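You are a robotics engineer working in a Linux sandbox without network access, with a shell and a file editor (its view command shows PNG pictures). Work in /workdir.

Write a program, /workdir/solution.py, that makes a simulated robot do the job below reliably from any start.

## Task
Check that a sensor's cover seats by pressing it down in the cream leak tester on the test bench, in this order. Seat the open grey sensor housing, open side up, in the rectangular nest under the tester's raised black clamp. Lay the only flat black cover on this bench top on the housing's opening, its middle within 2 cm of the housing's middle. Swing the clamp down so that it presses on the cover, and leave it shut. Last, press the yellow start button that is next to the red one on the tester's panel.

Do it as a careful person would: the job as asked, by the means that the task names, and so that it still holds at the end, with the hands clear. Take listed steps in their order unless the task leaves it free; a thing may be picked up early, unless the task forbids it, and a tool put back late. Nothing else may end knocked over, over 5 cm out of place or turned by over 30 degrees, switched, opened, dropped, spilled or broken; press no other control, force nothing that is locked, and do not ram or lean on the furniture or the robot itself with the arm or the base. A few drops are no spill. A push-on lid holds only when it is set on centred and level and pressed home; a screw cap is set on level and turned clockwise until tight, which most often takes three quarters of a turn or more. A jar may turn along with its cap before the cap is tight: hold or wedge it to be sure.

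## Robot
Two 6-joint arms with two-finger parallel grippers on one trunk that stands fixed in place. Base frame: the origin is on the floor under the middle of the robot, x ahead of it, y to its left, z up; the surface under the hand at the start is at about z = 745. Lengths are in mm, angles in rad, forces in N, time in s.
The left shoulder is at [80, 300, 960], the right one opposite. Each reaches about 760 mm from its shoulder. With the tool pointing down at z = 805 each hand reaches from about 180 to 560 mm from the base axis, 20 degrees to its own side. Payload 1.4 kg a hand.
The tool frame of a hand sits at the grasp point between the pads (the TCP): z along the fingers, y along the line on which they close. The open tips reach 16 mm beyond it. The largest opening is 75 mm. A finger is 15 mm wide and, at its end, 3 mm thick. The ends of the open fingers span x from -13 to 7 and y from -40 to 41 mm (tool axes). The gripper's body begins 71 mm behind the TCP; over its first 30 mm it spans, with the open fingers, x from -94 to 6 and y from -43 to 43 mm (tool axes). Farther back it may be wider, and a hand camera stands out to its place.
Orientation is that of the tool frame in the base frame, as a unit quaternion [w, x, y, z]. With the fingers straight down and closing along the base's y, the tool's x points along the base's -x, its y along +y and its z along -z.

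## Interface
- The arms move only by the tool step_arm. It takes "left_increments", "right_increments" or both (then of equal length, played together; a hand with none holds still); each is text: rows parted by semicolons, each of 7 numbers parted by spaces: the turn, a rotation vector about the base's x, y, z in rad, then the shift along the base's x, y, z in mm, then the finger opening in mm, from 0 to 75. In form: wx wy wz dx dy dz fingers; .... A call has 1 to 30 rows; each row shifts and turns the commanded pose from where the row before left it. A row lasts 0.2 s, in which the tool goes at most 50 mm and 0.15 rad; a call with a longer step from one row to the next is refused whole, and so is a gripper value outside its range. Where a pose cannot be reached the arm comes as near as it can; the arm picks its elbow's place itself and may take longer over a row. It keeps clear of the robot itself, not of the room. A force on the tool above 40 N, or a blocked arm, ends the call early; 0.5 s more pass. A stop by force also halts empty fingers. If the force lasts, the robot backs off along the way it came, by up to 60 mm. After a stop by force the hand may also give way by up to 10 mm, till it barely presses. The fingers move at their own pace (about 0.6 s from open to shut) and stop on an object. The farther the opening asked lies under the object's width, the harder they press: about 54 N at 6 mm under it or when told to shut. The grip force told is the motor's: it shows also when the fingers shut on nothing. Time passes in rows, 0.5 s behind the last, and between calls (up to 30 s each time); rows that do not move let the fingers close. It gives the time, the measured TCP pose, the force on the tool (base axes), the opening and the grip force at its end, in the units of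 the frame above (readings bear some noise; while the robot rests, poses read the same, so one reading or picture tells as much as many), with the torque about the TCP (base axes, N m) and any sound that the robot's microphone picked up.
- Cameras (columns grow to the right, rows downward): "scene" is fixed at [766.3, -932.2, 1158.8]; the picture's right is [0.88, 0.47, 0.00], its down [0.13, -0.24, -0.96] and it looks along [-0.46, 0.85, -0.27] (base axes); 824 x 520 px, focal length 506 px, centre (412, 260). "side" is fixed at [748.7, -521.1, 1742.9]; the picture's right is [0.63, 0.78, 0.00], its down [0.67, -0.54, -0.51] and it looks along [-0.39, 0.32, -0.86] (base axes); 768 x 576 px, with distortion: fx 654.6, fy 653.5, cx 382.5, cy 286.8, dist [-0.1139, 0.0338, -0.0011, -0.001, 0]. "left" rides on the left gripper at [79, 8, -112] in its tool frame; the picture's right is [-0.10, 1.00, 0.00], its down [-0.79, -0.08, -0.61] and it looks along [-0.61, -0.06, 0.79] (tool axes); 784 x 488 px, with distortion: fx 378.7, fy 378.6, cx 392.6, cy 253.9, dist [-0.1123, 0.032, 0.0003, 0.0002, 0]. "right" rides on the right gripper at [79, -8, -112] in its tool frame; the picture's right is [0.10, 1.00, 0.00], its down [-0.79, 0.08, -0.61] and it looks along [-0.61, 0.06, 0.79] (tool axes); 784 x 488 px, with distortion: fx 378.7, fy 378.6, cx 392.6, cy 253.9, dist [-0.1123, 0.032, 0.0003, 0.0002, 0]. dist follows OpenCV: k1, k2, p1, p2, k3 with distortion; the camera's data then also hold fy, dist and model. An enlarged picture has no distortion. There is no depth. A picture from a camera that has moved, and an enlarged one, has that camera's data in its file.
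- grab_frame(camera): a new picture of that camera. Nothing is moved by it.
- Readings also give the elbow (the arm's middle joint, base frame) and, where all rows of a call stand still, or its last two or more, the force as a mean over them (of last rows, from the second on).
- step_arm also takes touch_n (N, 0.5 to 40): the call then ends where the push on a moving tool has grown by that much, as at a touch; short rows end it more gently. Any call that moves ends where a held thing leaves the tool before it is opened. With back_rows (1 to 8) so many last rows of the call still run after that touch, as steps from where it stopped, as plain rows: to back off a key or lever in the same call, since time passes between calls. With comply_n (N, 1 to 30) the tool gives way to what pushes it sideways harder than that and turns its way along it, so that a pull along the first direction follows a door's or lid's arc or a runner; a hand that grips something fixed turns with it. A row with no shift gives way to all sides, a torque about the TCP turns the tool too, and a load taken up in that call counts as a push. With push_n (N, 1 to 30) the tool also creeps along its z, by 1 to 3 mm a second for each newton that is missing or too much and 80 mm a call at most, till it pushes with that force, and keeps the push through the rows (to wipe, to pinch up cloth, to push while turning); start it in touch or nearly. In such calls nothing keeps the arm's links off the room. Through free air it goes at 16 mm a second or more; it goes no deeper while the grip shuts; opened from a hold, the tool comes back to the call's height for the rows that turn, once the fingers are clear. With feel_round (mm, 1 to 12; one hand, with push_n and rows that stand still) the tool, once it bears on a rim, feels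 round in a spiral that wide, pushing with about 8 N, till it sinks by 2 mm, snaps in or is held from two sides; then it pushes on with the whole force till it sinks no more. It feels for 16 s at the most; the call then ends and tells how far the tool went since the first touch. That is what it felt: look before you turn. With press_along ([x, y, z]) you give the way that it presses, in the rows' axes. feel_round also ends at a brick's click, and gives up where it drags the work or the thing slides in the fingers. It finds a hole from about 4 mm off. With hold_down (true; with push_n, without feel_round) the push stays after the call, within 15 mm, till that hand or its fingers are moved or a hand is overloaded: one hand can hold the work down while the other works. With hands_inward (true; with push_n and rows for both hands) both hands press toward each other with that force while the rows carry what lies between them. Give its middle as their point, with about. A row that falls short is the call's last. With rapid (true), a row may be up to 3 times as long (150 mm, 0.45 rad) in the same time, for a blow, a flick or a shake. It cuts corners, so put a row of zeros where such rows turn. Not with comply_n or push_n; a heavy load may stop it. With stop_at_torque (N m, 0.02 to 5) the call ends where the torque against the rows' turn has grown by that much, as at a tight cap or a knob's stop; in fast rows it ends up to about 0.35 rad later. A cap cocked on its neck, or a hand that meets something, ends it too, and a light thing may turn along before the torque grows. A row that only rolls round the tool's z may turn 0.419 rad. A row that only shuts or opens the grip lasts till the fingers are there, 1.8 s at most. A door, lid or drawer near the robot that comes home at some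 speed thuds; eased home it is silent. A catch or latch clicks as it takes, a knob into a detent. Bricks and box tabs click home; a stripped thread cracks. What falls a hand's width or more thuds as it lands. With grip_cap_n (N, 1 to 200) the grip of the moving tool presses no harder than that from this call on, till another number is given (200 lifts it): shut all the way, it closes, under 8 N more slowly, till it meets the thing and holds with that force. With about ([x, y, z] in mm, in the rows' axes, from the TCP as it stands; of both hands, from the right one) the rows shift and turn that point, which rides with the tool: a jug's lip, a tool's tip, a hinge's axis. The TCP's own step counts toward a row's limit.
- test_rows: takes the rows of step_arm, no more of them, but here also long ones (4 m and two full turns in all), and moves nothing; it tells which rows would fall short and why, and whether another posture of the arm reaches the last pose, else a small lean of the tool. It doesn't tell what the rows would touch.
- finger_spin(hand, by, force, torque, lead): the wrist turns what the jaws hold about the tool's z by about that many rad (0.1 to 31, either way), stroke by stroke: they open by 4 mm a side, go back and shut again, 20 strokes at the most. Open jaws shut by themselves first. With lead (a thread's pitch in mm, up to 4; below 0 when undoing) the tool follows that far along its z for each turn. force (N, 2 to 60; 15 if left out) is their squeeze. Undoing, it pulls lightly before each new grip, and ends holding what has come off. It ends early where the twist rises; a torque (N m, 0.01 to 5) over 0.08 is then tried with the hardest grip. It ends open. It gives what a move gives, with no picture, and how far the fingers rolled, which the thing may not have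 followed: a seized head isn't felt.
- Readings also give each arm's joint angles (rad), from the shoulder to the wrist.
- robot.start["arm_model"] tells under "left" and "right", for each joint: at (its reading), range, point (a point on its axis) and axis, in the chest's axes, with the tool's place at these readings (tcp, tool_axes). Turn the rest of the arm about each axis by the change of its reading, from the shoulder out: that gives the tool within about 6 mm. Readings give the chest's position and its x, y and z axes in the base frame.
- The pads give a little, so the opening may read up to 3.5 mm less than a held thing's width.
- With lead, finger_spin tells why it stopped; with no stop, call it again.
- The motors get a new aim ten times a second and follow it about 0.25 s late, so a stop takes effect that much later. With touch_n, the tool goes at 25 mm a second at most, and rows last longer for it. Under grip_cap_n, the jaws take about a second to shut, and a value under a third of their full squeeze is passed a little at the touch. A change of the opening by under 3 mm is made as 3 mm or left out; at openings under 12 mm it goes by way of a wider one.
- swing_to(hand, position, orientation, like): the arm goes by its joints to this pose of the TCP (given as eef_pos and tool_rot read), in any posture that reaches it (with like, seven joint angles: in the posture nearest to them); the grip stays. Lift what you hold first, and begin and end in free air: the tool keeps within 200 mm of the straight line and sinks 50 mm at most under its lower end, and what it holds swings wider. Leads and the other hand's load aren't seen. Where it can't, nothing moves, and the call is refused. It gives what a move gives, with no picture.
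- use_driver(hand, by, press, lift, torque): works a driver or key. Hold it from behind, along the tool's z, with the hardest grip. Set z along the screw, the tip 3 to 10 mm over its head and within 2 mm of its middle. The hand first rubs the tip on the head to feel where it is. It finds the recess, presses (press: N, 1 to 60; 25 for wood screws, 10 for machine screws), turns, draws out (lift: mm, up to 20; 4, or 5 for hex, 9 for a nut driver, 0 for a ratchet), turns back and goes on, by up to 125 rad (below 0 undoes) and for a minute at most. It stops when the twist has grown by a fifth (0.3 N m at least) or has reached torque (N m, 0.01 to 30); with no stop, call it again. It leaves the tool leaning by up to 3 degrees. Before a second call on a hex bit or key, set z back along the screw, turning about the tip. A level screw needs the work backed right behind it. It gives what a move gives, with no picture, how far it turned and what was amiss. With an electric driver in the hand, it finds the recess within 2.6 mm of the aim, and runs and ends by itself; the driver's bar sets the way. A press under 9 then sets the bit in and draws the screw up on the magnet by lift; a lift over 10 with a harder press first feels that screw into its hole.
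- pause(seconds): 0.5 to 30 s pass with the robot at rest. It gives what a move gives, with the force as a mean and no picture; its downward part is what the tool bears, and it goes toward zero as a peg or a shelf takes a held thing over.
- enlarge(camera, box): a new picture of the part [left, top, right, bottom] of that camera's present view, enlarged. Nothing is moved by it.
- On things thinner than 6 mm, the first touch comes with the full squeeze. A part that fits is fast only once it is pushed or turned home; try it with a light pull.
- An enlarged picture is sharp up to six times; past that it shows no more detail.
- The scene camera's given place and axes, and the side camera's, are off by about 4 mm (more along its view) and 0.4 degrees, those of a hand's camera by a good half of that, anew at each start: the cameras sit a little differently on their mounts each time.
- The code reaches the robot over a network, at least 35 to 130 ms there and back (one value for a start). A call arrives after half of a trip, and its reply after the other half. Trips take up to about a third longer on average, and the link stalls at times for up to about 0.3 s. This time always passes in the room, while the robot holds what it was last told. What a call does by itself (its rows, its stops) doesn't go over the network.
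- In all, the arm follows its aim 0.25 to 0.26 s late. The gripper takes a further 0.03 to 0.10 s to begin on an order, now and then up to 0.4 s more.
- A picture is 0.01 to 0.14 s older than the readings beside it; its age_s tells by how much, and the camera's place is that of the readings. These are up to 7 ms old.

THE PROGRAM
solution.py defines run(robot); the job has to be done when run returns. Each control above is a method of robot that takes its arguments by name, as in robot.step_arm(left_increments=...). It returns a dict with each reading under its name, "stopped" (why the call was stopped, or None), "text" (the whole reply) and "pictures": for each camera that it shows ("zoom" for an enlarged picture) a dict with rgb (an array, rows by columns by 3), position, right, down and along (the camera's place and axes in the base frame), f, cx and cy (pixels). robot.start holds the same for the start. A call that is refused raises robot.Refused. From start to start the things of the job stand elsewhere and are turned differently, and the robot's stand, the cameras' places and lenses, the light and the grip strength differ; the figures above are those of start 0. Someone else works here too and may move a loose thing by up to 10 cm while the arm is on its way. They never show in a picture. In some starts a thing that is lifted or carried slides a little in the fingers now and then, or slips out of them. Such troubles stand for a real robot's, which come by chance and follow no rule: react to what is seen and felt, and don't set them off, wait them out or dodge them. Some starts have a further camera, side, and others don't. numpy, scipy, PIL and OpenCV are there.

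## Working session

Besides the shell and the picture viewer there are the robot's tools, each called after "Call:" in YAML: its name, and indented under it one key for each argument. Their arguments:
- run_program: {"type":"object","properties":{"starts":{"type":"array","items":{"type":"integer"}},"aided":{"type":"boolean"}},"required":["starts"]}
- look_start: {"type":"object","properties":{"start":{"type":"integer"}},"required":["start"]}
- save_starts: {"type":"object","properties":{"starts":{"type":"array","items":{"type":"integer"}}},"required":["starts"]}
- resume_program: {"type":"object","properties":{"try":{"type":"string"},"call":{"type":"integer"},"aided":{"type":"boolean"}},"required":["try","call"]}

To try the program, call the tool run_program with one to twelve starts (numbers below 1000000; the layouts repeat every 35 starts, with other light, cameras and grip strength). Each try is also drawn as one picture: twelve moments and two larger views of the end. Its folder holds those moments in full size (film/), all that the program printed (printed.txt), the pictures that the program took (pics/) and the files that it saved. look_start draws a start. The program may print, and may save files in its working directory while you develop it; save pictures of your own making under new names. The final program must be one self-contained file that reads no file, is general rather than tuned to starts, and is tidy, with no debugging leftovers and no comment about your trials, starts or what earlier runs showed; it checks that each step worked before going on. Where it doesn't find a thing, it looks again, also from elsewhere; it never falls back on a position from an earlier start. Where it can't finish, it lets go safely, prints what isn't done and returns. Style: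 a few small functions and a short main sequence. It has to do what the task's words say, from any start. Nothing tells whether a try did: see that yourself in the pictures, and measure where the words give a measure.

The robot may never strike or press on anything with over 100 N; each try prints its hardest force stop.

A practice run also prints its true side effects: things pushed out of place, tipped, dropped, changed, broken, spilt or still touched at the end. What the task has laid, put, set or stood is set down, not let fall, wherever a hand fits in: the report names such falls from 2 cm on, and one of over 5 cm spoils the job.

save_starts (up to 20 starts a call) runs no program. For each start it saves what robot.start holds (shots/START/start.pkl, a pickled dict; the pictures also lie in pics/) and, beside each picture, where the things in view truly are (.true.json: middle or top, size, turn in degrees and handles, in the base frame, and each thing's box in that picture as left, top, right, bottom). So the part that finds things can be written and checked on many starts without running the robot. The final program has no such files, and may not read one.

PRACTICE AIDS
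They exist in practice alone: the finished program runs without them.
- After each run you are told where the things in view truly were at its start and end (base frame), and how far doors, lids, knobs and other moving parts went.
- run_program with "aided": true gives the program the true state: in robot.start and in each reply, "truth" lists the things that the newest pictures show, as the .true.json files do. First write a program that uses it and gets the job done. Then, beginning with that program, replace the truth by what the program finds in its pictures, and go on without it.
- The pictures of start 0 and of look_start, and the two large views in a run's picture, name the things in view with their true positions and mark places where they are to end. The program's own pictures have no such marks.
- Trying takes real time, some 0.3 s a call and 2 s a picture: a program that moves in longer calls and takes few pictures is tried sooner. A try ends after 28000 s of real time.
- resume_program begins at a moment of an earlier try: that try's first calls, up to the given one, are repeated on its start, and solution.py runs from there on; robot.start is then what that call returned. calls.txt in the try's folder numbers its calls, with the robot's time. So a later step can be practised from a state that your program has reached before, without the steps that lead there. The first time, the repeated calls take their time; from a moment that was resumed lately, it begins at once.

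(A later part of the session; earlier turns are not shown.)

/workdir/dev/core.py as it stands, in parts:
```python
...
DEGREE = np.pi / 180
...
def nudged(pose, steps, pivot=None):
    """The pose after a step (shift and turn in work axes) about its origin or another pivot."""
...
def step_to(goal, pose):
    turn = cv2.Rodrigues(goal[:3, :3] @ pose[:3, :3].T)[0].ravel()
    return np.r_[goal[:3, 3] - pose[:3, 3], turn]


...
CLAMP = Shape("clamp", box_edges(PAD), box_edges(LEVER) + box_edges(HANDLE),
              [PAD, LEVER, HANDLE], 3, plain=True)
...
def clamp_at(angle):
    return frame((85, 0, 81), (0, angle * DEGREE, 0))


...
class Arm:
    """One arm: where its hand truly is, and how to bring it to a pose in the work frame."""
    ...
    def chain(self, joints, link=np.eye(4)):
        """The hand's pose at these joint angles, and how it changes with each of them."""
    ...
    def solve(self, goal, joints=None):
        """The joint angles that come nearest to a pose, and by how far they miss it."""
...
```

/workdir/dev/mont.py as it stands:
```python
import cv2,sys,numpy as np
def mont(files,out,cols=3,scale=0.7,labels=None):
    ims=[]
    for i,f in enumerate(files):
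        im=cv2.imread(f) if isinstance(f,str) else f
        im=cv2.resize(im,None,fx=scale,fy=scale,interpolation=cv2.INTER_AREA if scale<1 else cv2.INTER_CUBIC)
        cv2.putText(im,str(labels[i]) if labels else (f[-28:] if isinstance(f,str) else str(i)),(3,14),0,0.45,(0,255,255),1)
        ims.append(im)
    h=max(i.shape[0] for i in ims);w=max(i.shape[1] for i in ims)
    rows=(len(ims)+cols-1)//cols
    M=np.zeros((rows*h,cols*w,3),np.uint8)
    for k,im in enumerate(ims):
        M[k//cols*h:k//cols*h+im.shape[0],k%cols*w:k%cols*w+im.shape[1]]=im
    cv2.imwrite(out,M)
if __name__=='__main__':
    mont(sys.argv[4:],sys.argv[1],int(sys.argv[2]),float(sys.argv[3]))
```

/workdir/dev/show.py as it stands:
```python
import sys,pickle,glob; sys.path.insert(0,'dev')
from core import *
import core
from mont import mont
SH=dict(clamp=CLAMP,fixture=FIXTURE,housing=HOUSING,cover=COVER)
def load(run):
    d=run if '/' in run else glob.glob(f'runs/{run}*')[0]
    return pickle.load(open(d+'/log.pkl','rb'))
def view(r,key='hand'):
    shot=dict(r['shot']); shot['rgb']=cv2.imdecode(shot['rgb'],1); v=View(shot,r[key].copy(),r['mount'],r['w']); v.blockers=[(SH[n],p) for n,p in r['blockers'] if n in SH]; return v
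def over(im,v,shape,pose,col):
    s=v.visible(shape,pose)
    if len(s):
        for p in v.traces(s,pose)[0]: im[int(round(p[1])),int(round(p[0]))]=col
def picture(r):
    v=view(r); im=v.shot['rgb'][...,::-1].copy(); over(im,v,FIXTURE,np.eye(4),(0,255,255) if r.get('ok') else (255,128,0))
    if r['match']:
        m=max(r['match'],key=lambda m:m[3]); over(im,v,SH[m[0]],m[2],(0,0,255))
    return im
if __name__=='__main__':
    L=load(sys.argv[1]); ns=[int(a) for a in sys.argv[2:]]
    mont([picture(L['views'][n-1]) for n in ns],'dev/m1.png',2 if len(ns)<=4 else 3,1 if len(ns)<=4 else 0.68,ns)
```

Call:
run_program:
  starts: [12,1,3]

```text
start 12: the program ran to its end; ended at 62 s after 38 calls; force stops 0; side effects: none; picture: runs/013_start12/film.png
truly, at the start (base frame, mm): sensor housing middle [467.0, 150.0, 756.0], turned 29.0 degrees; leak tester nest top [540.0, -100.0, 775.0], turned -90.0 degrees; cover middle [469.0, -362.0, 746.0], turned -138.0 degrees; leak tester clamp middle [613.0, -100.0, 900.0], turned to 85.0 degrees (shut 0.0, open 85.0); leak tester start button middle [723.0, -135.0, 995.0], slid to -0.0 (shut 0.0, open 5.0); pin press power switch middle [458.0, 365.0, 787.0], turned to 0.0 degrees (shut 0.0, open 90.0); pin press right start button middle [515.0, 350.0, 822.0], slid to -0.0 (shut 0.0, open 5.0); capacitor middle [636.0, 262.0, 909.0], turned -89.0 degrees; capacitor middle [636.0, 218.0, 909.0], turned -88.0 degrees; connector pin row middle [617.0, 241.0, 774.0], slid to 0.0 (shut 0.0, open 6.0); pin press ram middle [594.0, 445.0, 989.0], slid to -0.0 (shut 0.0, open 68.0); connector middle [617.0, 241.0, 759.0], turned -88.0 degrees; pin press left start button middle [515.0, 570.0,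 822.0], slid to -0.0 (shut 0.0, open 5.0); connector pin row middle [673.0, 240.0, 774.0], slid to 0.0 (shut 0.0, open 6.0); relay middle [623.0, 132.0, 765.0], turned -92.0 degrees; parts bin middle [672.0, 241.0, 795.0], turned -90.0 degrees
truly, at the end (base frame, mm): sensor housing middle [467.0, 150.0, 756.0], turned 29.0 degrees; leak tester nest top [540.0, -100.0, 775.0], turned -90.0 degrees; cover middle [469.0, -362.0, 746.0], turned -138.0 degrees; leak tester clamp middle [551.0, -100.0, 821.0], turned to -0.0 degrees (shut 0.0, open 85.0); leak tester start button middle [723.0, -135.0, 995.0], slid to -0.0 (shut 0.0, open 5.0); pin press power switch middle [458.0, 365.0, 787.0], turned to 0.0 degrees (shut 0.0, open 90.0); pin press right start button middle [515.0, 350.0, 822.0], slid to -0.0 (shut 0.0, open 5.0); leak tester power switch middle [718.0, -295.0, 990.0], turned to 90.0 degrees (shut 0.0, open 90.0); capacitor middle [636.0, 262.0, 909.0], turned -89.0 degrees; parts bin middle [705.0, 109.0, 936.0], turned -90.0 degrees; capacitor middle [636.0, 218.0, 909.0], turned -88.0 degrees; heat sink middle [704.0, 108.0, 900.0], turned -90.0 degrees; connector pin row middle [617.0, 241.0, 774.0], slid to 0.0 (shut 0.0, open 6.0); heat sink middle [645.0, 109.0, 900.0], turned -88.0 degrees; pin press ram middle [594.0, 445.0, 989.0], slid to -0.0 (shut 0.0, open 68.0); connector middle [617.0, 241.0, 759.0], turned -88.0 degrees
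truly, parts that move: leak tester clamp turns from 0 (shut) to 85 (open) degrees: 85 at the start, -0 to 85 on the way, -0 at the end; leak tester start button slides from 0 (shut) to 5 (open) mm: -0 at the start, -0 to -0 on the way, -0 at the end; pin press power switch turns from 0 (shut) to 90 (open) degrees: 0 at the start, 0 to 0 on the way, 0 at the end; pin press right start button slides from 0 (shut) to 5 (open) mm: -0 at the start, -0 to -0 on the way, -0 at the end; connector pin row slides from 0 (shut) to 6 (open) mm: 0 at the start, 0 to 0 on the way, 0 at the end; pin press ram slides from 0 (shut) to 68 (open) mm: -0 at the start, -0 to -0 on the way, -0 at the end; pin press left start button slides from 0 (shut) to 5 (open) mm: -0 at the start, -0 to -0 on the way, -0 at the end; leak tester power switch turns from 0 (shut) to 90 (open) degrees: 90 at the start, 90 to 90 on the way, 90 at the end
le "solution.py", line 1072, in run
    try: _run(_Robot(robot))
         ~~~~^^^^^^^^^^^^^^^
  File "solution.py", line 994, in run
    press_start(right)
    ~~~~~~~~~~~^^^^^^^
  File "solution.py", line 1018, in g
    t = _time.time(); r = f(*a, **k)
                          ~^^^^^^^^^
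  File "solution.py", line 966, in press_start
    pose = hand_at(button, 0, 90)
  File "solution.py", line 45, in hand_at
    return level(*point, yaw) @ frame(turn=(0, np.pi - pitch * DEGREE, 0)) @ frame((0, 0, -TIP))
           ~~~~~^^^^^^^^^^^^^
TypeError: Value after * must be an iterable, not NoneType

start 1: the program ran to its end; ended at 62 s after 36 calls; force stops 0; side effects: none; picture: runs/013_start1/film.png
truly, at the start (base frame, mm): sensor housing middle [314.0, 88.0, 756.0], turned -85.0 degrees; leak tester nest top [490.0, -200.0, 775.0], turned -90.0 degrees; cover middle [448.0, -464.0, 746.0], turned -62.0 degrees; leak tester clamp middle [563.0, -200.0, 900.0], turned to 85.0 degrees (shut 0.0, open 85.0); leak tester start button middle [673.0, -235.0, 995.0], slid to -0.0 (shut 0.0, open 5.0); pin press power switch middle [408.0, 265.0, 787.0], turned to 0.0 degrees (shut 0.0, open 90.0); pin press right start button middle [465.0, 250.0, 822.0], slid to -0.0 (shut 0.0, open 5.0); pin press left start button middle [465.0, 470.0, 822.0], slid to -0.0 (shut 0.0, open 5.0); pin press ram middle [544.0, 345.0, 989.0], slid to -0.0 (shut 0.0, open 68.0); leak tester power switch middle [668.0, -395.0, 990.0], turned to 90.0 degrees (shut 0.0, open 90.0); capacitor middle [586.0, 162.0, 909.0], turned -89.0 degrees; connector pin row middle [558.0, 141.0, 774.0], slid to 0.0 (shut 0.0, open 6.0); connector middle [558.0, 141.0, 759.0], turned -88.0 degrees; capacitor middle [586.0, 118.0, 909.0], turned -88.0 degrees; relay middle [564.0, -15.0, 765.0], turned -91.0 degrees; capacitor middle [632.0, 162.0, 909.0], turned -88.0 degrees
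truly, at the end (base frame, mm): sensor housing middle [314.0, 88.0, 756.0], turned -85.0 degrees; leak tester nest top [490.0, -200.0, 775.0], turned -90.0 degrees; cover middle [448.0, -464.0, 746.0], turned -62.0 degrees; leak tester clamp middle [501.0, -200.0, 821.0], turned to -0.0 degrees (shut 0.0, open 85.0); leak tester start button middle [673.0, -235.0, 995.0], slid to -0.0 (shut 0.0, open 5.0); pin press power switch middle [408.0, 265.0, 787.0], turned to 0.0 degrees (shut 0.0, open 90.0); leak tester power switch middle [668.0, -395.0, 990.0], turned to 90.0 degrees (shut 0.0, open 90.0); pin press right start button middle [465.0, 250.0, 822.0], slid to -0.0 (shut 0.0, open 5.0); pin press left start button middle [465.0, 470.0, 822.0], slid to -0.0 (shut 0.0, open 5.0); parts bin middle [655.0, 9.0, 936.0], turned -90.0 degrees; heat sink middle [654.0, 8.0, 900.0], turned -90.0 degrees; pin press ram middle [544.0, 345.0, 989.0], slid to -0.0 (shut 0.0, open 68.0); heat sink middle [595.0, 9.0, 900.0], turned -88.0 degrees; heat sink middle [714.0, 9.0, 900.0], turned -91.0 degrees; capacitor middle [586.0, 162.0, 909.0], turned -89.0 degrees; parts bin middle [613.0, 9.0, 795.0], turned -90.0 degrees
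truly, parts that move: leak tester clamp turns from 0 (shut) to 85 (open) degrees: 85 at the start, -0 to 85 on the way, -0 at the end; leak tester start button slides from 0 (shut) to 5 (open) mm: -0 at the start, -0 to -0 on the way, -0 at the end; pin press power switch turns from 0 (shut) to 90 (open) degrees: 0 at the start, 0 to 0 on the way, 0 at the end; pin press right start button slides from 0 (shut) to 5 (open) mm: -0 at the start, -0 to -0 on the way, -0 at the end; pin press left start button slides from 0 (shut) to 5 (open) mm: -0 at the start, -0 to -0 on the way, -0 at the end; pin press ram slides from 0 (shut) to 68 (open) mm: -0 at the start, -0 to -0 on the way, -0 at the end; leak tester power switch turns from 0 (shut) to 90 (open) degrees: 90 at the start, 90 to 90 on the way, 90 at the end; connector pin row slides from 0 (shut) to 6 (open) mm: 0 at the start, 0 to 0 on the way, 0 at the end
le "solution.py", line 1072, in run
    try: _run(_Robot(robot))
         ~~~~^^^^^^^^^^^^^^^
  File "solution.py", line 994, in run
    press_start(right)
    ~~~~~~~~~~~^^^^^^^
  File "solution.py", line 1018, in g
    t = _time.time(); r = f(*a, **k)
                          ~^^^^^^^^^
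  File "solution.py", line 966, in press_start
    pose = hand_at(button, 0, 90)
  File "solution.py", line 45, in hand_at
    return level(*point, yaw) @ frame(turn=(0, np.pi - pitch * DEGREE, 0)) @ frame((0, 0, -TIP))
           ~~~~~^^^^^^^^^^^^^
TypeError: Value after * must be an iterable, not NoneType

start 3: the program ran to its end; ended at 81 s after 52 calls; force stops 1, the hardest at 40 N; side effects: none; picture: runs/013_start3/film.png
truly, at the start (base frame, mm): sensor housing middle [493.0, 17.0, 756.0], turned -151.0 degrees; leak tester nest top [540.0, -150.0, 775.0], turned -90.0 degrees; cover middle [504.0, -435.0, 746.0], turned -1.0 degrees; leak tester clamp middle [613.0, -150.0, 900.0], turned to 85.0 degrees (shut 0.0, open 85.0); leak tester start button middle [723.0, -185.0, 995.0], slid to -0.0 (shut 0.0, open 5.0); pin press power switch middle [458.0, 315.0, 787.0], turned to 0.0 degrees (shut 0.0, open 90.0); pin press right start button middle [515.0, 300.0, 822.0], slid to -0.0 (shut 0.0, open 5.0); pin press ram middle [594.0, 395.0, 989.0], slid to -0.0 (shut 0.0, open 68.0); capacitor middle [636.0, 212.0, 909.0], turned -89.0 degrees; pin press left start button middle [515.0, 520.0, 822.0], slid to -0.0 (shut 0.0, open 5.0); capacitor middle [636.0, 168.0, 909.0], turned -88.0 degrees; connector pin row middle [626.0, 191.0, 774.0], slid to 0.0 (shut 0.0, open 6.0); connector middle [626.0, 191.0, 759.0], turned -88.0 degrees; capacitor middle [682.0, 212.0, 909.0], turned -88.0 degrees; connector pin row middle [682.0, 190.0, 774.0], slid to 0.0 (shut 0.0, open 6.0); parts bin middle [681.0, 191.0, 795.0], turned -90.0 degrees
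truly, at the end (base frame, mm): sensor housing middle [493.0, 17.0, 756.0], turned -151.0 degrees; leak tester nest top [540.0, -150.0, 775.0], turned -90.0 degrees; cover middle [504.0, -435.0, 746.0], turned -1.0 degrees; leak tester clamp middle [551.0, -150.0, 821.0], turned to 0.0 degrees (shut 0.0, open 85.0); leak tester start button middle [723.0, -185.0, 995.0], slid to -0.0 (shut 0.0, open 5.0); pin press power switch middle [458.0, 315.0, 787.0], turned to 0.0 degrees (shut 0.0, open 90.0); pin press right start button middle [515.0, 300.0, 822.0], slid to -0.0 (shut 0.0, open 5.0); leak tester power switch middle [718.0, -345.0, 990.0], turned to 90.0 degrees (shut 0.0, open 90.0); pin press ram middle [594.0, 395.0, 989.0], slid to -0.0 (shut 0.0, open 68.0); capacitor middle [636.0, 212.0, 909.0], turned -89.0 degrees; pin press left start button middle [515.0, 520.0, 822.0], slid to -0.0 (shut 0.0, open 5.0); heat sink middle [645.0, 59.0, 900.0], turned -88.0 degrees; capacitor middle [636.0, 168.0, 909.0], turned -88.0 degrees; connector pin row middle [626.0, 191.0, 774.0], slid to 0.0 (shut 0.0, open 6.0); parts bin middle [705.0, 59.0, 936.0], turned -90.0 degrees; heat sink middle [704.0, 58.0, 900.0], turned -90.0 degrees
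truly, parts that move: leak tester clamp turns from 0 (shut) to 85 (open) degrees: 85 at the start, 0 to 85 on the way, 0 at the end; leak tester start button slides from 0 (shut) to 5 (open) mm: -0 at the start, -0 to 5 on the way, -0 at the end; pin press power switch turns from 0 (shut) to 90 (open) degrees: 0 at the start, 0 to 0 on the way, 0 at the end; pin press right start button slides from 0 (shut) to 5 (open) mm: -0 at the start, -0 to -0 on the way, -0 at the end; pin press ram slides from 0 (shut) to 68 (open) mm: -0 at the start, -0 to -0 on the way, -0 at the end; pin press left start button slides from 0 (shut) to 5 (open) mm: -0 at the start, -0 to -0 on the way, -0 at the end; connector pin row slides from 0 (shut) to 6 (open) mm: 0 at the start, 0 to 0 on the way, 0 at the end; leak tester power switch turns from 0 (shut) to 90 (open) degrees: 90 at the start, 90 to 90 on the way, 90 at the end
```

```bash
cd /workdir && grep -v hook_angle runs/013_start3/trace.txt | cut -c1-190; grep -E 'push|!!|look|start_b|clamp_a' runs/013_start12/trace.txt | cut -c1-170;  grep -E '!!|look|start_b|clamp_a' runs/013_start1/trace.txt | cut -c1-170; python3 - <<'E'
import sys; sys.path.insert(0,'dev')
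from show import *
ims=[]
for run,ns in (('013_start3',(3,4,5,6,7,8,9)),('013_start12',(6,7))):
    L=load(run)
    for n in ns:
        r=L['views'][n-1]; v=view(r); im=picture(r)
        if n in (3,4): over(im,v,CLAMP,clamp_at(85 if n==3 else 0),(0,0,255))
        ims.append(im)
mont(ims,'dev/m1.png',3,.68,range(9))
E
```

```text
>> survey right
     move r 1 (-223.3 0.0 285.7 | yaw -0.0 tilt 12.0) err [1.4 0.1 1.2] 0.5 F [3. 2. 1.] w 75.0 t 3.0
  look v1 right (-248.4 0.7 289.0 | yaw 1.9 tilt 14.8) fix q 0.96 corr [-0.   0.2 -0.1] [-0. -0. -0.] play [ 0.1  0.  -0. ] off [ 0.1 -0.1 -0.3 -2.8  1.  -1.5]
<< survey -> v1 6.8s
     move r 1 (-100.0 0.0 106.0 | yaw -90.0 tilt 0.0) err [ 1.3 -0.3 -2.1] 0.5 F [-2. -0.  2.] w 75.0 t 9.7
  look v2 right (-101.3 6.0 108.8 | yaw -89.7 tilt 0.4) fix q 0.90 corr [0.1 5.8 0.7] [-0.5  0.3 -0.1] play [-0.3  1.1  0.3] off [ 0.2 -0.3 -0.3 -2.3  1.4 -0.7]
>> shut_clamp right []
     move r 1 (-139.2 0.0 193.1 | yaw -0.0 tilt 35.0) err [0.2 1.1 1.9] 0.5 F [ 3.  2. -0.] w 75.0 t 14.8
  look v3 right (-139.4 -4.2 190.2 | yaw -0.4 tilt 34.5) fix q 0.86 corr [-0.  -3.1 -1. ] [-0.3  0.1 -0.2] play [-0.3 -1.  -0.3] off [ 0.1 -0.4 -0.3 -2.2  1.3 -1.2]
   clamp_angle v3 -> 82.00 
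>> swing_clamp right 85
     move r 1 (97.3 0.0 231.5 | yaw -0.0 tilt 45.0) err [-1.7 -0.3 -9.4] 0.6 F [-7. -2. -1.] w 28.5 t 18.6
     move r 1 (97.3 0.0 211.5 | yaw -0.0 tilt 45.0) err [ 8.1  2.4 18.8] 3.3 F [6. 2. 2.] w 28.5 t 20.2
     move r 1 (97.3 0.0 211.5 | yaw -0.0 tilt 45.0) err [ 8.5  2.3 17.8] 3.3 F [-0. -0. -1.] w 28.5 t 21.8
     move r 1 (97.3 0.0 211.5 | yaw -0.0 tilt 45.0) err [ 7.7  2.  16.6] 3.1 F [-7. -2. -3.] w 28.5 t 23.2
     move r 1 (97.3 0.0 211.5 | yaw -0.0 tilt 45.0) err [ 6.9  1.7 16.2] 2.8 F [6. 2. 1.] w 28.5 t 24.6
     move r 1 (95.3 0.0 186.5 | yaw -0.0 tilt 45.0) err [-1.3  0.4  5.1] 0.1 F [7. 2. 2.] w 28.2 t 26.0
     push [ 84.   -1.1 166.2] err [-4.9  1.1  7.7] [ 0.1  0.4 -0. ] F [ 6.  2. -0.] lag [ 0.2 -2.  -0.6  2.3  0.   0.4] t 28.2
     push [ 52.4  -3.  160.4] err [4.  2.8 6.2] [ 0.4 -1.5  0.2] F [ 2.  0. -1.] lag [ 0.3 -2.4 -0.7  1.3  0.   0.3] t 30.4
     push [ 33.4  -2.  155. ] err [-0.9  1.9 -4.5] [0.3 0.8 0.1] F [-3. -2. -0.] lag [ 0.4 -1.7 -1.1  1.7 -0.5  0.6] t 32.7
     push [ 19.3  -1.1 145.5] err [ 1.4  1.1 -8.6] [ 0.   0.4 -0.1] F [-5. -2. -1.] lag [ 0.4 -0.6 -1.1  1.1 -0.5  0.8] t 34.9
     push [  9.    2.6 120.8] err [ 3.4 -2.6  2.5] [ 0.2 -1.2 -0.3] F [6. 2. 2.] lag [ 0.1 -1.4 -0.2 -0.3 -0.3  0.7] t 37.2
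  !! call 18 None ['heard: click']
     push [ 2.3  1.8 95.1] err [ 2.5 -1.9  3.6] [ 0.2 -0.6 -0.2] F [-3. -0.  1.] lag [-0.2 -1.7 -0.3 -0.5 -0.4  0.6] t 39.5
>> press right (-0.4 0.0 103.3 | yaw -0.0 tilt 15.0) [ 0  0 -1] 32 <function swing_clamp.<locals>.<lambda> at 0x7f0ac16b65c0>
     push [-1.4  0.9 89.4] err [ 4.8 -0.9  5.6] [-0.  -1.1 -0.1] F [6. 2. 5.] lag [-0.4 -0.4 -0.5 -0.  -0.1  0.5] t 41.0
     push [-1.4  0.4 89.1] err [ 4.7 -0.3  0.2] [-0.1 -1.5 -0. ] F [ 3.  2. 10.] lag [-0.4  0.4  1.5 -1.6  0.4  0.4] t 42.2
     push [-1.8  0.  88.5] err [ 5.2 -0.   0.5] [-0.  -1.5 -0. ] F [-11.  -1.  12.] lag [-0.4  1.3  3.2 -3.   0.9  0.3] t 43.4
     push [-2.1  0.3 87.7] err [ 5.4 -0.3  0.7] [ 0.2 -1.5 -0.1] F [-3.  0. 17.] lag [-0.5  2.3  4.8 -4.4  1.2  0.2] t 44.6
     push [-2.  -0.1 87.4] err [5.4 0.  0.2] [ 0.3 -1.3 -0.1] F [-7.  0. 20.] lag [-0.6  3.5  6.  -5.5  1.3  0.1] t 45.8
     push [-3.3 -0.5 86. ] err [6.7 0.4 1.3] [ 0.3 -1.4 -0.1] F [-4.  1. 26.] lag [-0.8  5.   6.4 -6.3  1.4 -0. ] t 47.0
     push [-5.5 -1.2 80.3] err [8.6 1.  5.5] [ 0.6 -2.3 -0.1] F [-6.  1. 29.] lag [-0.9  5.7  7.4 -7.7  1.5 -0.1] t 48.1
     push [-5.4 -1.2 79.8] err [8.5 1.1 0.4] [ 0.5 -2.2 -0.2] F [-4.  1. 34.] lag [-1.   6.8  8.8 -9.8  1.7 -0.1] t 49.5
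<< press -> None 17.5s
     move r 1 (-16.2 2.1 164.3 | yaw 0.4 tilt 13.6) err [ 9.5  4.3 27.6] 4.3 F [ 1. -0. -3.] w 28.5 t 52.7
<< swing_clamp -> None 62.4s
     move r 1 (-139.2 0.0 193.1 | yaw -0.0 tilt 35.0) err [ -5.1  -1.1 -10.9] 1.7 F [4. 2. 1.] w 74.8 t 54.9
  look v4 right (-134.5 0.5 203.5 | yaw 0.7 tilt 36.5) fix q 0.84 corr [-0.4 -0.6 -0.5] [0.1 0.  0. ] play [-0.5 -1.1 -0.5] off [ 0.1 -0.4 -0.2 -2.2  1.3 -1.3]
   clamp_angle v4 -> 0.00 
<< shut_clamp -> None 74.9s
>> press_start right
     move r 1 (52.0 -35.0 260.6 | yaw -0.0 tilt 88.0) err [-1.9 -2.  -8.2] 1.2 F [-7. -1. -1.] w 74.8 t 58.3
   start_button v5 -> [178.  -36.1 251.2] 
     move r 1 (117.0 -36.1 251.2 | yaw -0.0 tilt 90.0) err [-1.1 -2.7 -7.2] 1.4 F [-6. -1.  1.] w 0.0 t 60.0
   start_button v6 -> [178.  -35.5 250.9] 
     move r 1 (152.0 -35.5 250.9 | yaw -0.0 tilt 90.0) err [-2.5 -1.5 -8.9] 1.4 F [-5. -2. -2.] w 0.0 t 61.9
     move r 1 (152.0 -35.5 250.9 | yaw -0.0 tilt 90.0) err [-2.8 -0.3 -9.1] 1.5 F [-1.  0.  1.] w 0.0 t 63.1
     move r 1 (152.0 -35.5 250.9 | yaw -0.0 tilt 90.0) err [-1.5 -0.7 -5.9] 1.1 F [-1.  0. -0.] w 0.0 t 64.3
     move r 1 (152.0 -35.5 250.9 | yaw -0.0 tilt 90.0) err [-1.   0.7 -3.3] 0.8 F [ 0.  1. -0.] w 0.0 t 65.5
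   start_button v7 -> [178.  -34.8 246.6] 
     move r 1 (162.0 -34.8 246.6 | yaw -0.0 tilt 90.0) err [ -1.4   0.4 -13. ] 2.0 F [-7. -1.  1.] w 0.0 t 67.2
>> press right (162.0 -34.8 246.6 | yaw -0.0 tilt 90.0) [1 0 0] 28 <function press_start.<locals>.<lambda> at 0x7f0ac16b6840>
  !! call 41 None ['heard: click']
     push [182.4 -35.4 258.8] err [ -3.    0.6 -11.7] [-0.4  1.9  0.1] F [-10.  -0.  -0.] lag [-0.3  1.2  0.6  1.3  0.4  1. ] t 68.6
     push [183.3 -35.7 258.1] err [ -0.9   1.  -11. ] [-0.4  1.9 -0.1] F [-12.  -2.   3.] lag [-0.5  1.7  0.   2.   0.7  1.1] t 70.0
     push [183.8 -35.9 258.7] err [ -0.5   1.1 -11.6] [-0.5  1.8 -0. ] F [-18.  -1.   4.] lag [-0.7  2.4 -0.5  2.3  0.9  1. ] t 71.4
     push [184.1 -36.  258.2] err [ -0.3   1.2 -11.2] [-0.4  1.6  0. ] F [-26.  -3.   4.] lag [-0.9  3.1 -1.   2.4  0.9  0.9] t 72.8
     push [184.5 -35.6 256.6] err [-0.4  0.7 -9.7] [-0.4  1.3  0.6] F [-31.  -2.   6.] lag [-1.4  3.7 -1.3  2.   0.2  0.9] t 74.2
     push [184.8 -35.5 258.1] err [ -0.4   0.6 -11.1] [-0.4  1.5  0.6] F [-31.  -2.   7.] lag [-1.8  4.4 -1.5  1.8 -0.5  0.8] t 75.6
  !! call 47 stopped in row 3 (right hand): the force on the tool passed its limit at 40 N (the readings are from after the stop); the commanded pose is now the measured one []
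     push [182.1 -32.1 260.7] err [  2.7  -2.9 -13.7] [-0.4  1.7  1. ] F [ 3.  1. -1.] lag [-0.1  0.1  0.   0.1  0.   0. ] t 77.5
<< press -> None 17.2s
     move r 1 (52.0 -34.8 246.6 | yaw -0.0 tilt 90.0) err [-2.   1.5  2. ] 0.3 F [ 5. -0.  1.] w 0.0 t 80.4
<< press_start -> None 42.6s
  look v1 right (-243.1 -66.1 286.9 | yaw 0.2 tilt 7.3) fix q 0.95 corr [-0.2 -0.4 -1.1] [ 0.1 -0.1  0. ] play [0.  0.  0.3] off [-0.   0.5  0.4  3.9 -0.4 -0. ]
  look v2 right (-102.0 3.5 107.0 | yaw -90.3 tilt 0.9) fix q 0.84 corr [-0.2  3.7  0.3] [-0.5  0.3 -0.3] play [-0.3  0.7  0.2] off [ 0.1  0.4  0.4  4.4 -0.1  0.6]
  look v3 right (-138.6 -2.8 189.3 | yaw -0.0 tilt 34.7) fix q 0.84 corr [-0.3 -2.9 -3.1] [-0.5  0.1  0.2] play [-0.6 -0.9 -1.6] off [ 0.   0.2  0.5  4.6 -0.2 -0.1]
   clamp_angle v3 -> 82.00 
     push [ 92.   -1.5 181.6] err [-14.3   1.5  -7.5] [-0.4  3.1  0.2] F [9. 3. 1.] lag [ 0.5 -0.9  0.4  3.  -0.3  0.7] t 26.2
     push [ 62.9  -0.5 173. ] err [ 1.9  0.4 -3. ] [ 0.2 -0.1  0.4] F [-3. -2. -0.] lag [ 0.4 -0.5  0.5  2.3 -0.7  0.4] t 28.4
     push [ 40.5  -0.4 161.2] err [ 0.8  0.5 -3.4] [-0.2  0.1  0.2] F [-3. -2. -1.] lag [ 0.4 -0.1  0.5  2.  -0.7  0.1] t 30.6
     push [ 26.8  -0.5 151.1] err [-0.2  0.5 -6.8] [-0.2  0.9  0.1] F [-4. -2. -0.] lag [ 0.4  1.  -0.1  2.3 -0.9  0.1] t 32.8
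     push [ 12.9  -0.  132.1] err [ 3.7  0.  -1.2] [ 0.3 -0.8 -0.5] F [5. 2. 2.] lag [ 0.3  1.1  0.2  1.2 -0.7  0.4] t 35.0
     push [  2.6   1.3 107.2] err [ 4.8 -1.4  3. ] [ 0.2 -0.9 -0.1] F [-8. -4. -0.] lag [-0.   1.1 -0.2  0.8 -0.6  0.2] t 37.2
  !! call 19 None ['heard: click']
     push [-0.   0.8 92.2] err [ 4.4 -0.9  4.9] [ 0.4 -1.3 -0.1] F [-6. -3. -1.] lag [-0.3  0.2  0.3 -0.3 -0.4  0. ] t 39.2
     push [-0.1  0.2 88.5] err [ 3.7 -0.2  3.7] [ 0.1 -0.8 -0.1] F [-6. -2.  2.] lag [-0.4  1.5  0.6 -0.  -0.2 -0.1] t 40.4
     push [ 0.5 -0.2 88.5] err [ 3.   0.2 -0.1] [-0.  -0.8  0. ] F [9. 5. 9.] lag [-0.4  2.7  1.6 -0.5  0.1 -0.2] t 41.5
     push [-0.1 -0.6 85.8] err [3.6 0.5 2.7] [ 0.1 -1.  -0.1] F [-5.  0. 12.] lag [-0.4  3.9  2.3 -0.7  0.5 -0.2] t 42.7
     push [ 0.4  0.5 85.9] err [ 3.1 -0.5 -0.2] [ 0.1 -0.8 -0.1] F [ 2.  2. 17.] lag [-0.5  5.   3.7 -1.4  0.7 -0.3] t 43.8
     push [ 0.2  0.3 84.6] err [ 3.3 -0.3  1.3] [ 0.1 -0.8 -0.2] F [ 0.  3. 20.] lag [-0.6  6.3  4.5 -1.6  1.  -0.2] t 45.0
     push [-0.6 -0.1 82.4] err [4.1 0.  2.1] [ 0.1 -0.7 -0.2] F [ 0.  2. 23.] lag [-0.7  7.8  4.5 -1.3  1.2 -0.2] t 46.1
     push [-1.6 -0.5 79.9] err [5.1 0.5 2.5] [ 0.2 -0.9 -0.2] F [-2.  3. 28.] lag [-0.8  9.5  4.2 -1.   1.4 -0.2] t 47.3
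     push [-3.1 -1.2 74.2] err [6.4 1.  5.5] [ 0.5 -1.8 -0.2] F [-7.  0. 29.] lag [-0.9 10.1  5.2 -1.9  1.7 -0.2] t 48.4
  look v4 right (-138.6 -0.8 192.0 | yaw -0.1 tilt 34.5) fix q 0.84 corr [ 0.1 -0.1 -0.3] [ 0.1 -0.1  0. ] play [-0.5 -0.6 -1.3] off [ 0.   0.1  0.6  4.7 -0.2 -0.2]
   clamp_angle v4 -> 0.00 
   start_button v5 -> [178.  -39.7 249.4] 
   start_button v6 -> [178.  -39.7 249. ] 
   start_button v7 -> None 
  look v1 right (-192.7 33.3 287.7 | yaw 4.3 tilt 8.4) fix q 0.96 corr [-0.2  0.1 -0.6] [-0.  -0.1 -0. ] play [-0.2 -0.   0.5] off [ 0.1  0.5  0.4  3.4  0.4 -3.1]
  look v2 right (-100.8 9.3 103.1 | yaw -90.3 tilt 1.2) fix q 0.88 corr [-1.   9.1 -2.5] [-1.  -0.3 -0.3] play [-0.7  1.9 -0.5] off [ 0.1  0.2  0.4  3.9  1.3 -1.8]
  look v3 right (-139.2 -3.9 189.2 | yaw -0.1 tilt 34.5) fix q 0.82 corr [-0.4 -3.9 -4.3] [-0.8  0.4  0.1] play [-1.  -0.9 -2.4] off [-0.  -0.3  0.6  4.3  1.3 -3. ]
   clamp_angle v3 -> 82.00 
  !! call 16 None ['heard: click']
  look v4 right (-139.2 -3.0 194.4 | yaw -0.3 tilt 34.9) fix q 0.84 corr [ 0.5 -1.5 -0.3] [ 0.1 -0.  -0.3] play [-0.4 -1.7 -1.7] off [-0.  -0.5  0.7  4.4  1.3 -3.2]
   clamp_angle v4 -> 0.00 
   start_button v5 -> [178.  -35.6 250.3] 
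   start_button v6 -> [178.  -34.5 249.5] 
   start_button v7 -> None 
```

View /workdir/dev/m1.png

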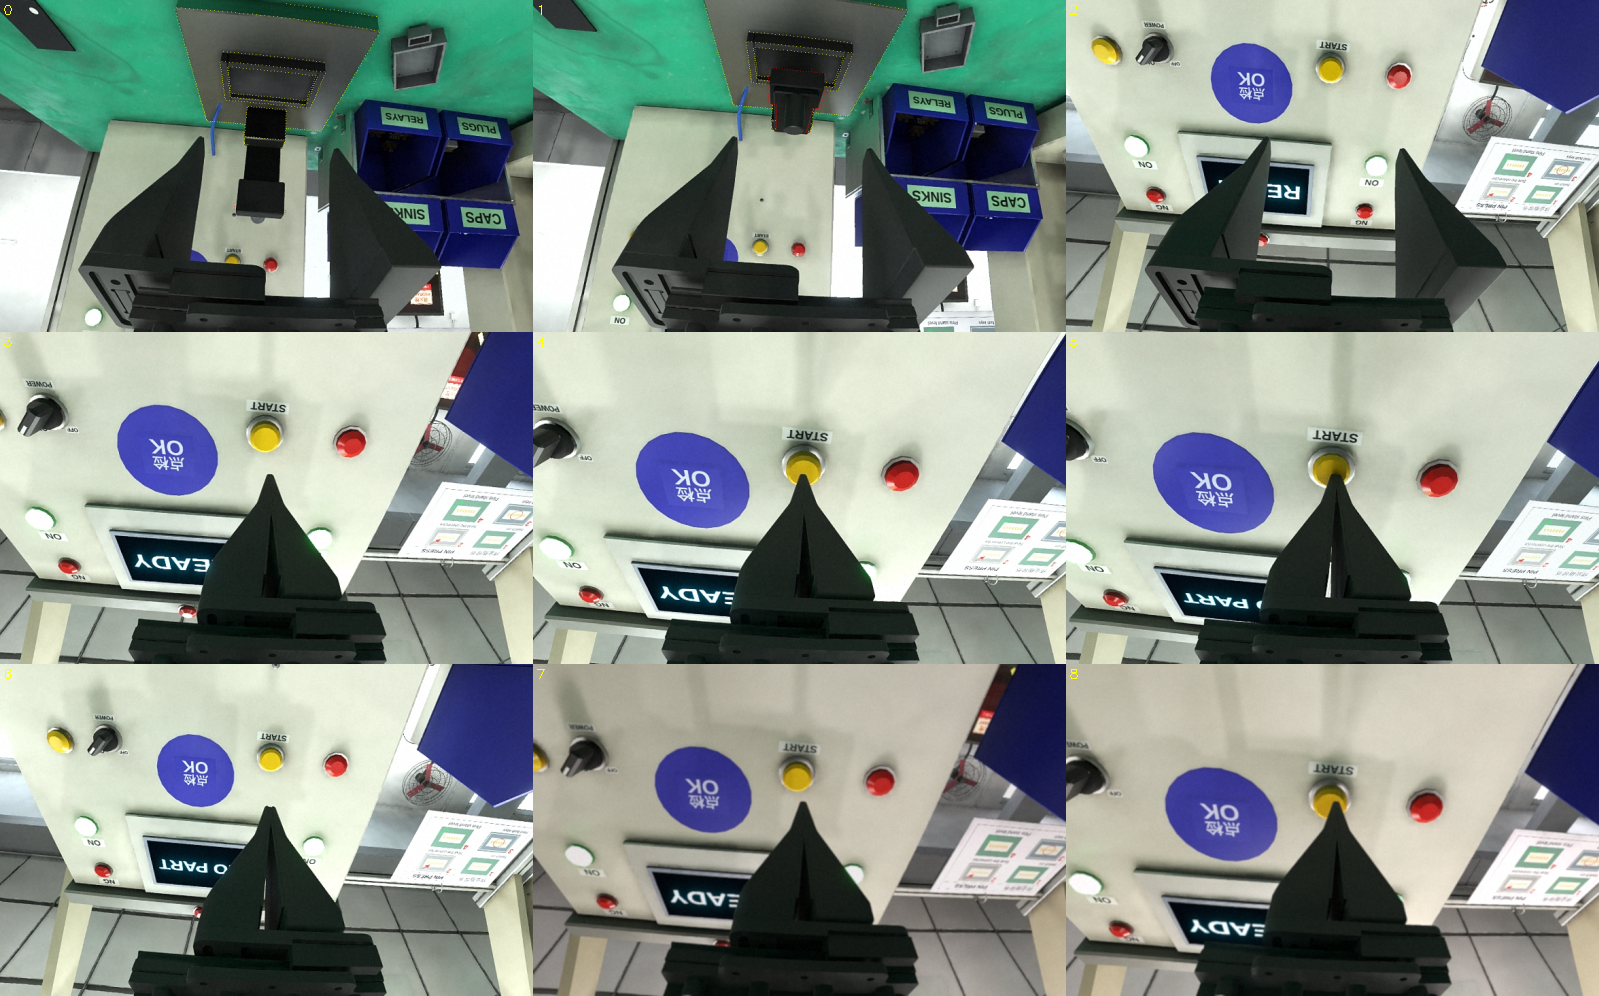

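```bash
cd /workdir && cat > dev/track.py <<'E'
import sys; sys.path.insert(0,'dev')
from show import *
from scipy.spatial.transform import Rotation as Ro
np.set_printoptions(precision=1,suppress=True,linewidth=190,sign=' ',floatmode='fixed')
def rd(r,side):
    T=np.eye(4); q=r[side+'_tool_rot']; T[:3,:3]=Ro.from_quat([*q[1:],q[0]]).as_matrix(); T[:3,3]=r[side+'_eef_pos']; return T
run=sys.argv[1]; side='right'
L=load(run); st=dict(L['start']); st['pictures']={side:dict(position=[0,0,0],right=[1,0,0],down=[0,1,0],along=[0,0,1])}
a=Arm(type('R',(),dict(start=st)),side); a.stand=np.eye(4); core.LIMIT_MARGIN=np.zeros(6); cmd=a.chain(a.joints)[0]
for name,k,r in L['calls']:
    if name=='swing_to': cmd=rd({side+'_tool_rot':k['orientation'],side+'_eef_pos':k['position']},side)
    if name!='step_arm' or not k.get(side+'_increments'): continue
    a.reply=r; rows=k[side+'_increments'].split(';')
    for row in rows:
        v=np.array(row.split(),float); cmd=nudged(cmd,np.r_[v[3:6],v[:3]])
    qc=a.solve(cmd,a.joints)[0]; e=step_to(rd(r,side),a.chain(a.joints)[0])
    if float(sys.argv[2])<r['clock']<float(sys.argv[3]): print('%5.1f %2d'%(r['clock'],len(rows)),'q',a.joints/DEGREE,'lag',(qc-a.joints)/DEGREE,'cart',step_to(cmd,rd(r,side))[:3],'fk',e[:3],e[3:]/DEGREE)
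E
python3 dev/track.py 013_start3 0 30; python3 dev/track.py 013_start3 49 69
```

```text
  3.0 12 q [ 31.5   1.7  90.5  78.0  96.1  31.0] lag [ 0.1 -0.6 -0.3 -0.1  0.3  0.1] cart [ 1.1 -0.2  3.6] fk [-0.0  0.1  0.4] [ 0.0  0.0  0.0]
  9.7 19 q [  15.2   34.9   89.1   59.0   88.9  106.9] lag [-0.1  1.1 -0.3  0.0 -0.1  0.5] cart [ 0.4 -1.1 -5.9] fk [-0.2  0.4  0.1] [-0.0  0.1  0.1]
 14.8 19 q [  26.0    6.4  112.4   32.6  103.9   23.9] lag [ 0.1 -0.7  0.2 -0.3 -0.2 -0.3] cart [ 0.1  0.6  3.2] fk [ 0.1  0.2  0.5] [-0.0  0.0 -0.0]
 18.6 12 q [  16.0   53.3   35.8   49.3  100.4   13.2] lag [-0.1 -0.4  3.3 -1.9 -0.3 -0.3] cart [ -1.4  -1.3 -12.3] fk [-0.3  0.3 -0.7] [-0.0  0.1  0.0]
 20.2  5 q [  16.0   51.6   48.0   42.5  100.2   12.9] lag [-0.1 -0.3  0.5 -0.6 -0.2  0.0] cart [ 0.9 -0.8  0.2] fk [ 0.0  0.5  0.5] [ 0.0 -0.0 -0.1]
 21.8  5 q [  16.0   51.7   47.6   43.0  100.2   13.2] lag [-0.1 -0.6  0.5 -1.1 -0.1  0.1] cart [ 3.4 -0.7  5.2] fk [-0.5  0.7 -0.0] [ 0.1  0.1 -0.0]
 23.2  4 q [  16.0   51.8   47.2   43.1  100.2   13.2] lag [-0.1 -0.8  0.9 -1.3 -0.0  0.1] cart [ 2.2 -1.1  4.1] fk [-0.0  0.5 -0.1] [ 0.1 -0.1  0.1]
 24.6  4 q [  16.0   51.6   47.6   42.5  100.2   13.3] lag [-0.1 -0.6  0.1 -0.7  0.0  0.0] cart [ 2.7 -1.7  6.7] fk [ 0.2  1.0  0.7] [ 0.1 -0.1  0.1]
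 26.0  4 q [  16.0   50.0   55.1   33.8  100.4   13.2] lag [-0.1  0.2  0.7  1.7  0.0  0.1] cart [ -8.4  -3.6 -10.3] fk [-0.0  0.4  0.0] [ 0.1  0.0 -0.1]
 28.2  8 q [ 16.4  46.6  60.2  35.5  99.9  14.1] lag [ 0.1 -0.7  0.5  3.1 -0.1  0.4] cart [-13.4  -2.9  -3.3] fk [ 0.1  0.9  0.4] [ 0.0 -0.0  0.0]
 49.5  4 q [ 16.5  58.8  48.9  62.9  92.8  17.7] lag [-1.1 11.0  6.0 -8.0  1.4 -0.5] cart [ -27.2  -21.7 -115.0] fk [-0.2 -0.3  0.1] [ 0.0  0.1 -0.1]
 50.7  3 q [ 16.7  58.6  47.2  63.9  92.6  17.7] lag [-0.2  2.9  1.4 -0.2 -0.0 -0.5] cart [-11.2  -5.2 -30.3] fk [ 0.2 -0.2  0.2] [-0.0  0.0  0.0]
 52.7  7 q [ 16.9  58.5  40.0  75.5  92.6  17.5] lag [-0.1 -1.4  0.3 -0.5  0.0  0.1] cart [  2.7   0.1  10.1] fk [ 0.2 -0.1 -0.0] [ 0.0 -0.0  0.0]
 54.9  8 q [  26.4    5.5  111.1   32.5  103.8   23.1] lag [ 0.2 -0.9  0.9 -0.6  0.2  0.4] cart [-1.8 -0.3  1.1] fk [ 0.0  0.3  0.3] [ 0.0  0.1  0.1]
 58.3 11 q [ 16.4  22.1 117.0 -45.3 105.1   1.2] lag [-0.3  0.7 -0.2 -1.2 -0.6 -0.3] cart [ 3.1 -1.6 -0.3] fk [-0.2  0.6  0.4] [-0.0  0.1  0.0]
 60.0  5 q [ 14.0  35.4 101.2 -45.1 102.6   1.1] lag [-0.3  0.8 -0.7 -0.1 -0.5 -0.1] cart [ 3.2 -1.5 -4.0] fk [-0.0  0.0  0.7] [-0.0 -0.0  0.0]
 61.9  6 q [ 13.0  42.1  89.4 -40.2 102.1   1.0] lag [-0.4  0.7 -0.2 -0.0 -0.3  0.2] cart [ 1.6 -2.5 -6.2] fk [ 0.0 -0.2  0.6] [ 0.1 -0.1 -0.1]
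 63.1  3 q [ 12.9  42.1  89.4 -40.3 102.1   1.1] lag [-0.3  0.6  0.3 -0.0 -0.1  0.4] cart [-0.1 -2.5 -9.1] fk [ 0.1 -0.2 -0.2] [-0.0  0.1 -0.1]
 64.3  3 q [ 13.0  42.1  89.8 -40.3 102.4   1.3] lag [-0.3  0.6 -0.1 -0.0 -0.2  0.3] cart [ 1.0 -2.4 -6.1] fk [ 0.2 -0.4  0.5] [ 0.0 -0.1  0.0]
 65.5  3 q [ 12.9  42.1  90.0 -40.1 102.4   1.3] lag [-0.3  0.5  0.1 -0.2 -0.3  0.3] cart [ 0.5 -1.5 -6.3] fk [ 0.1 -0.4  0.5] [-0.1 -0.0  0.0]
 67.2  5 q [ 12.8  44.0  86.5 -39.7 102.4   1.3] lag [-0.3  1.1 -0.7  0.3 -0.6  0.2] cart [ 2.7 -1.3 -7.6] fk [-0.1  0.5 -0.3] [-0.1  0.0  0.0]
 68.6  4 q [ 12.6  44.7  85.6 -39.5 102.0   1.2] lag [-0.5  1.2 -0.3  0.3 -0.5  0.3] cart [  1.7  -4.1 -13.8] fk [ 0.1  0.4  0.8] [ 0.0 -0.1 -0.0]
```

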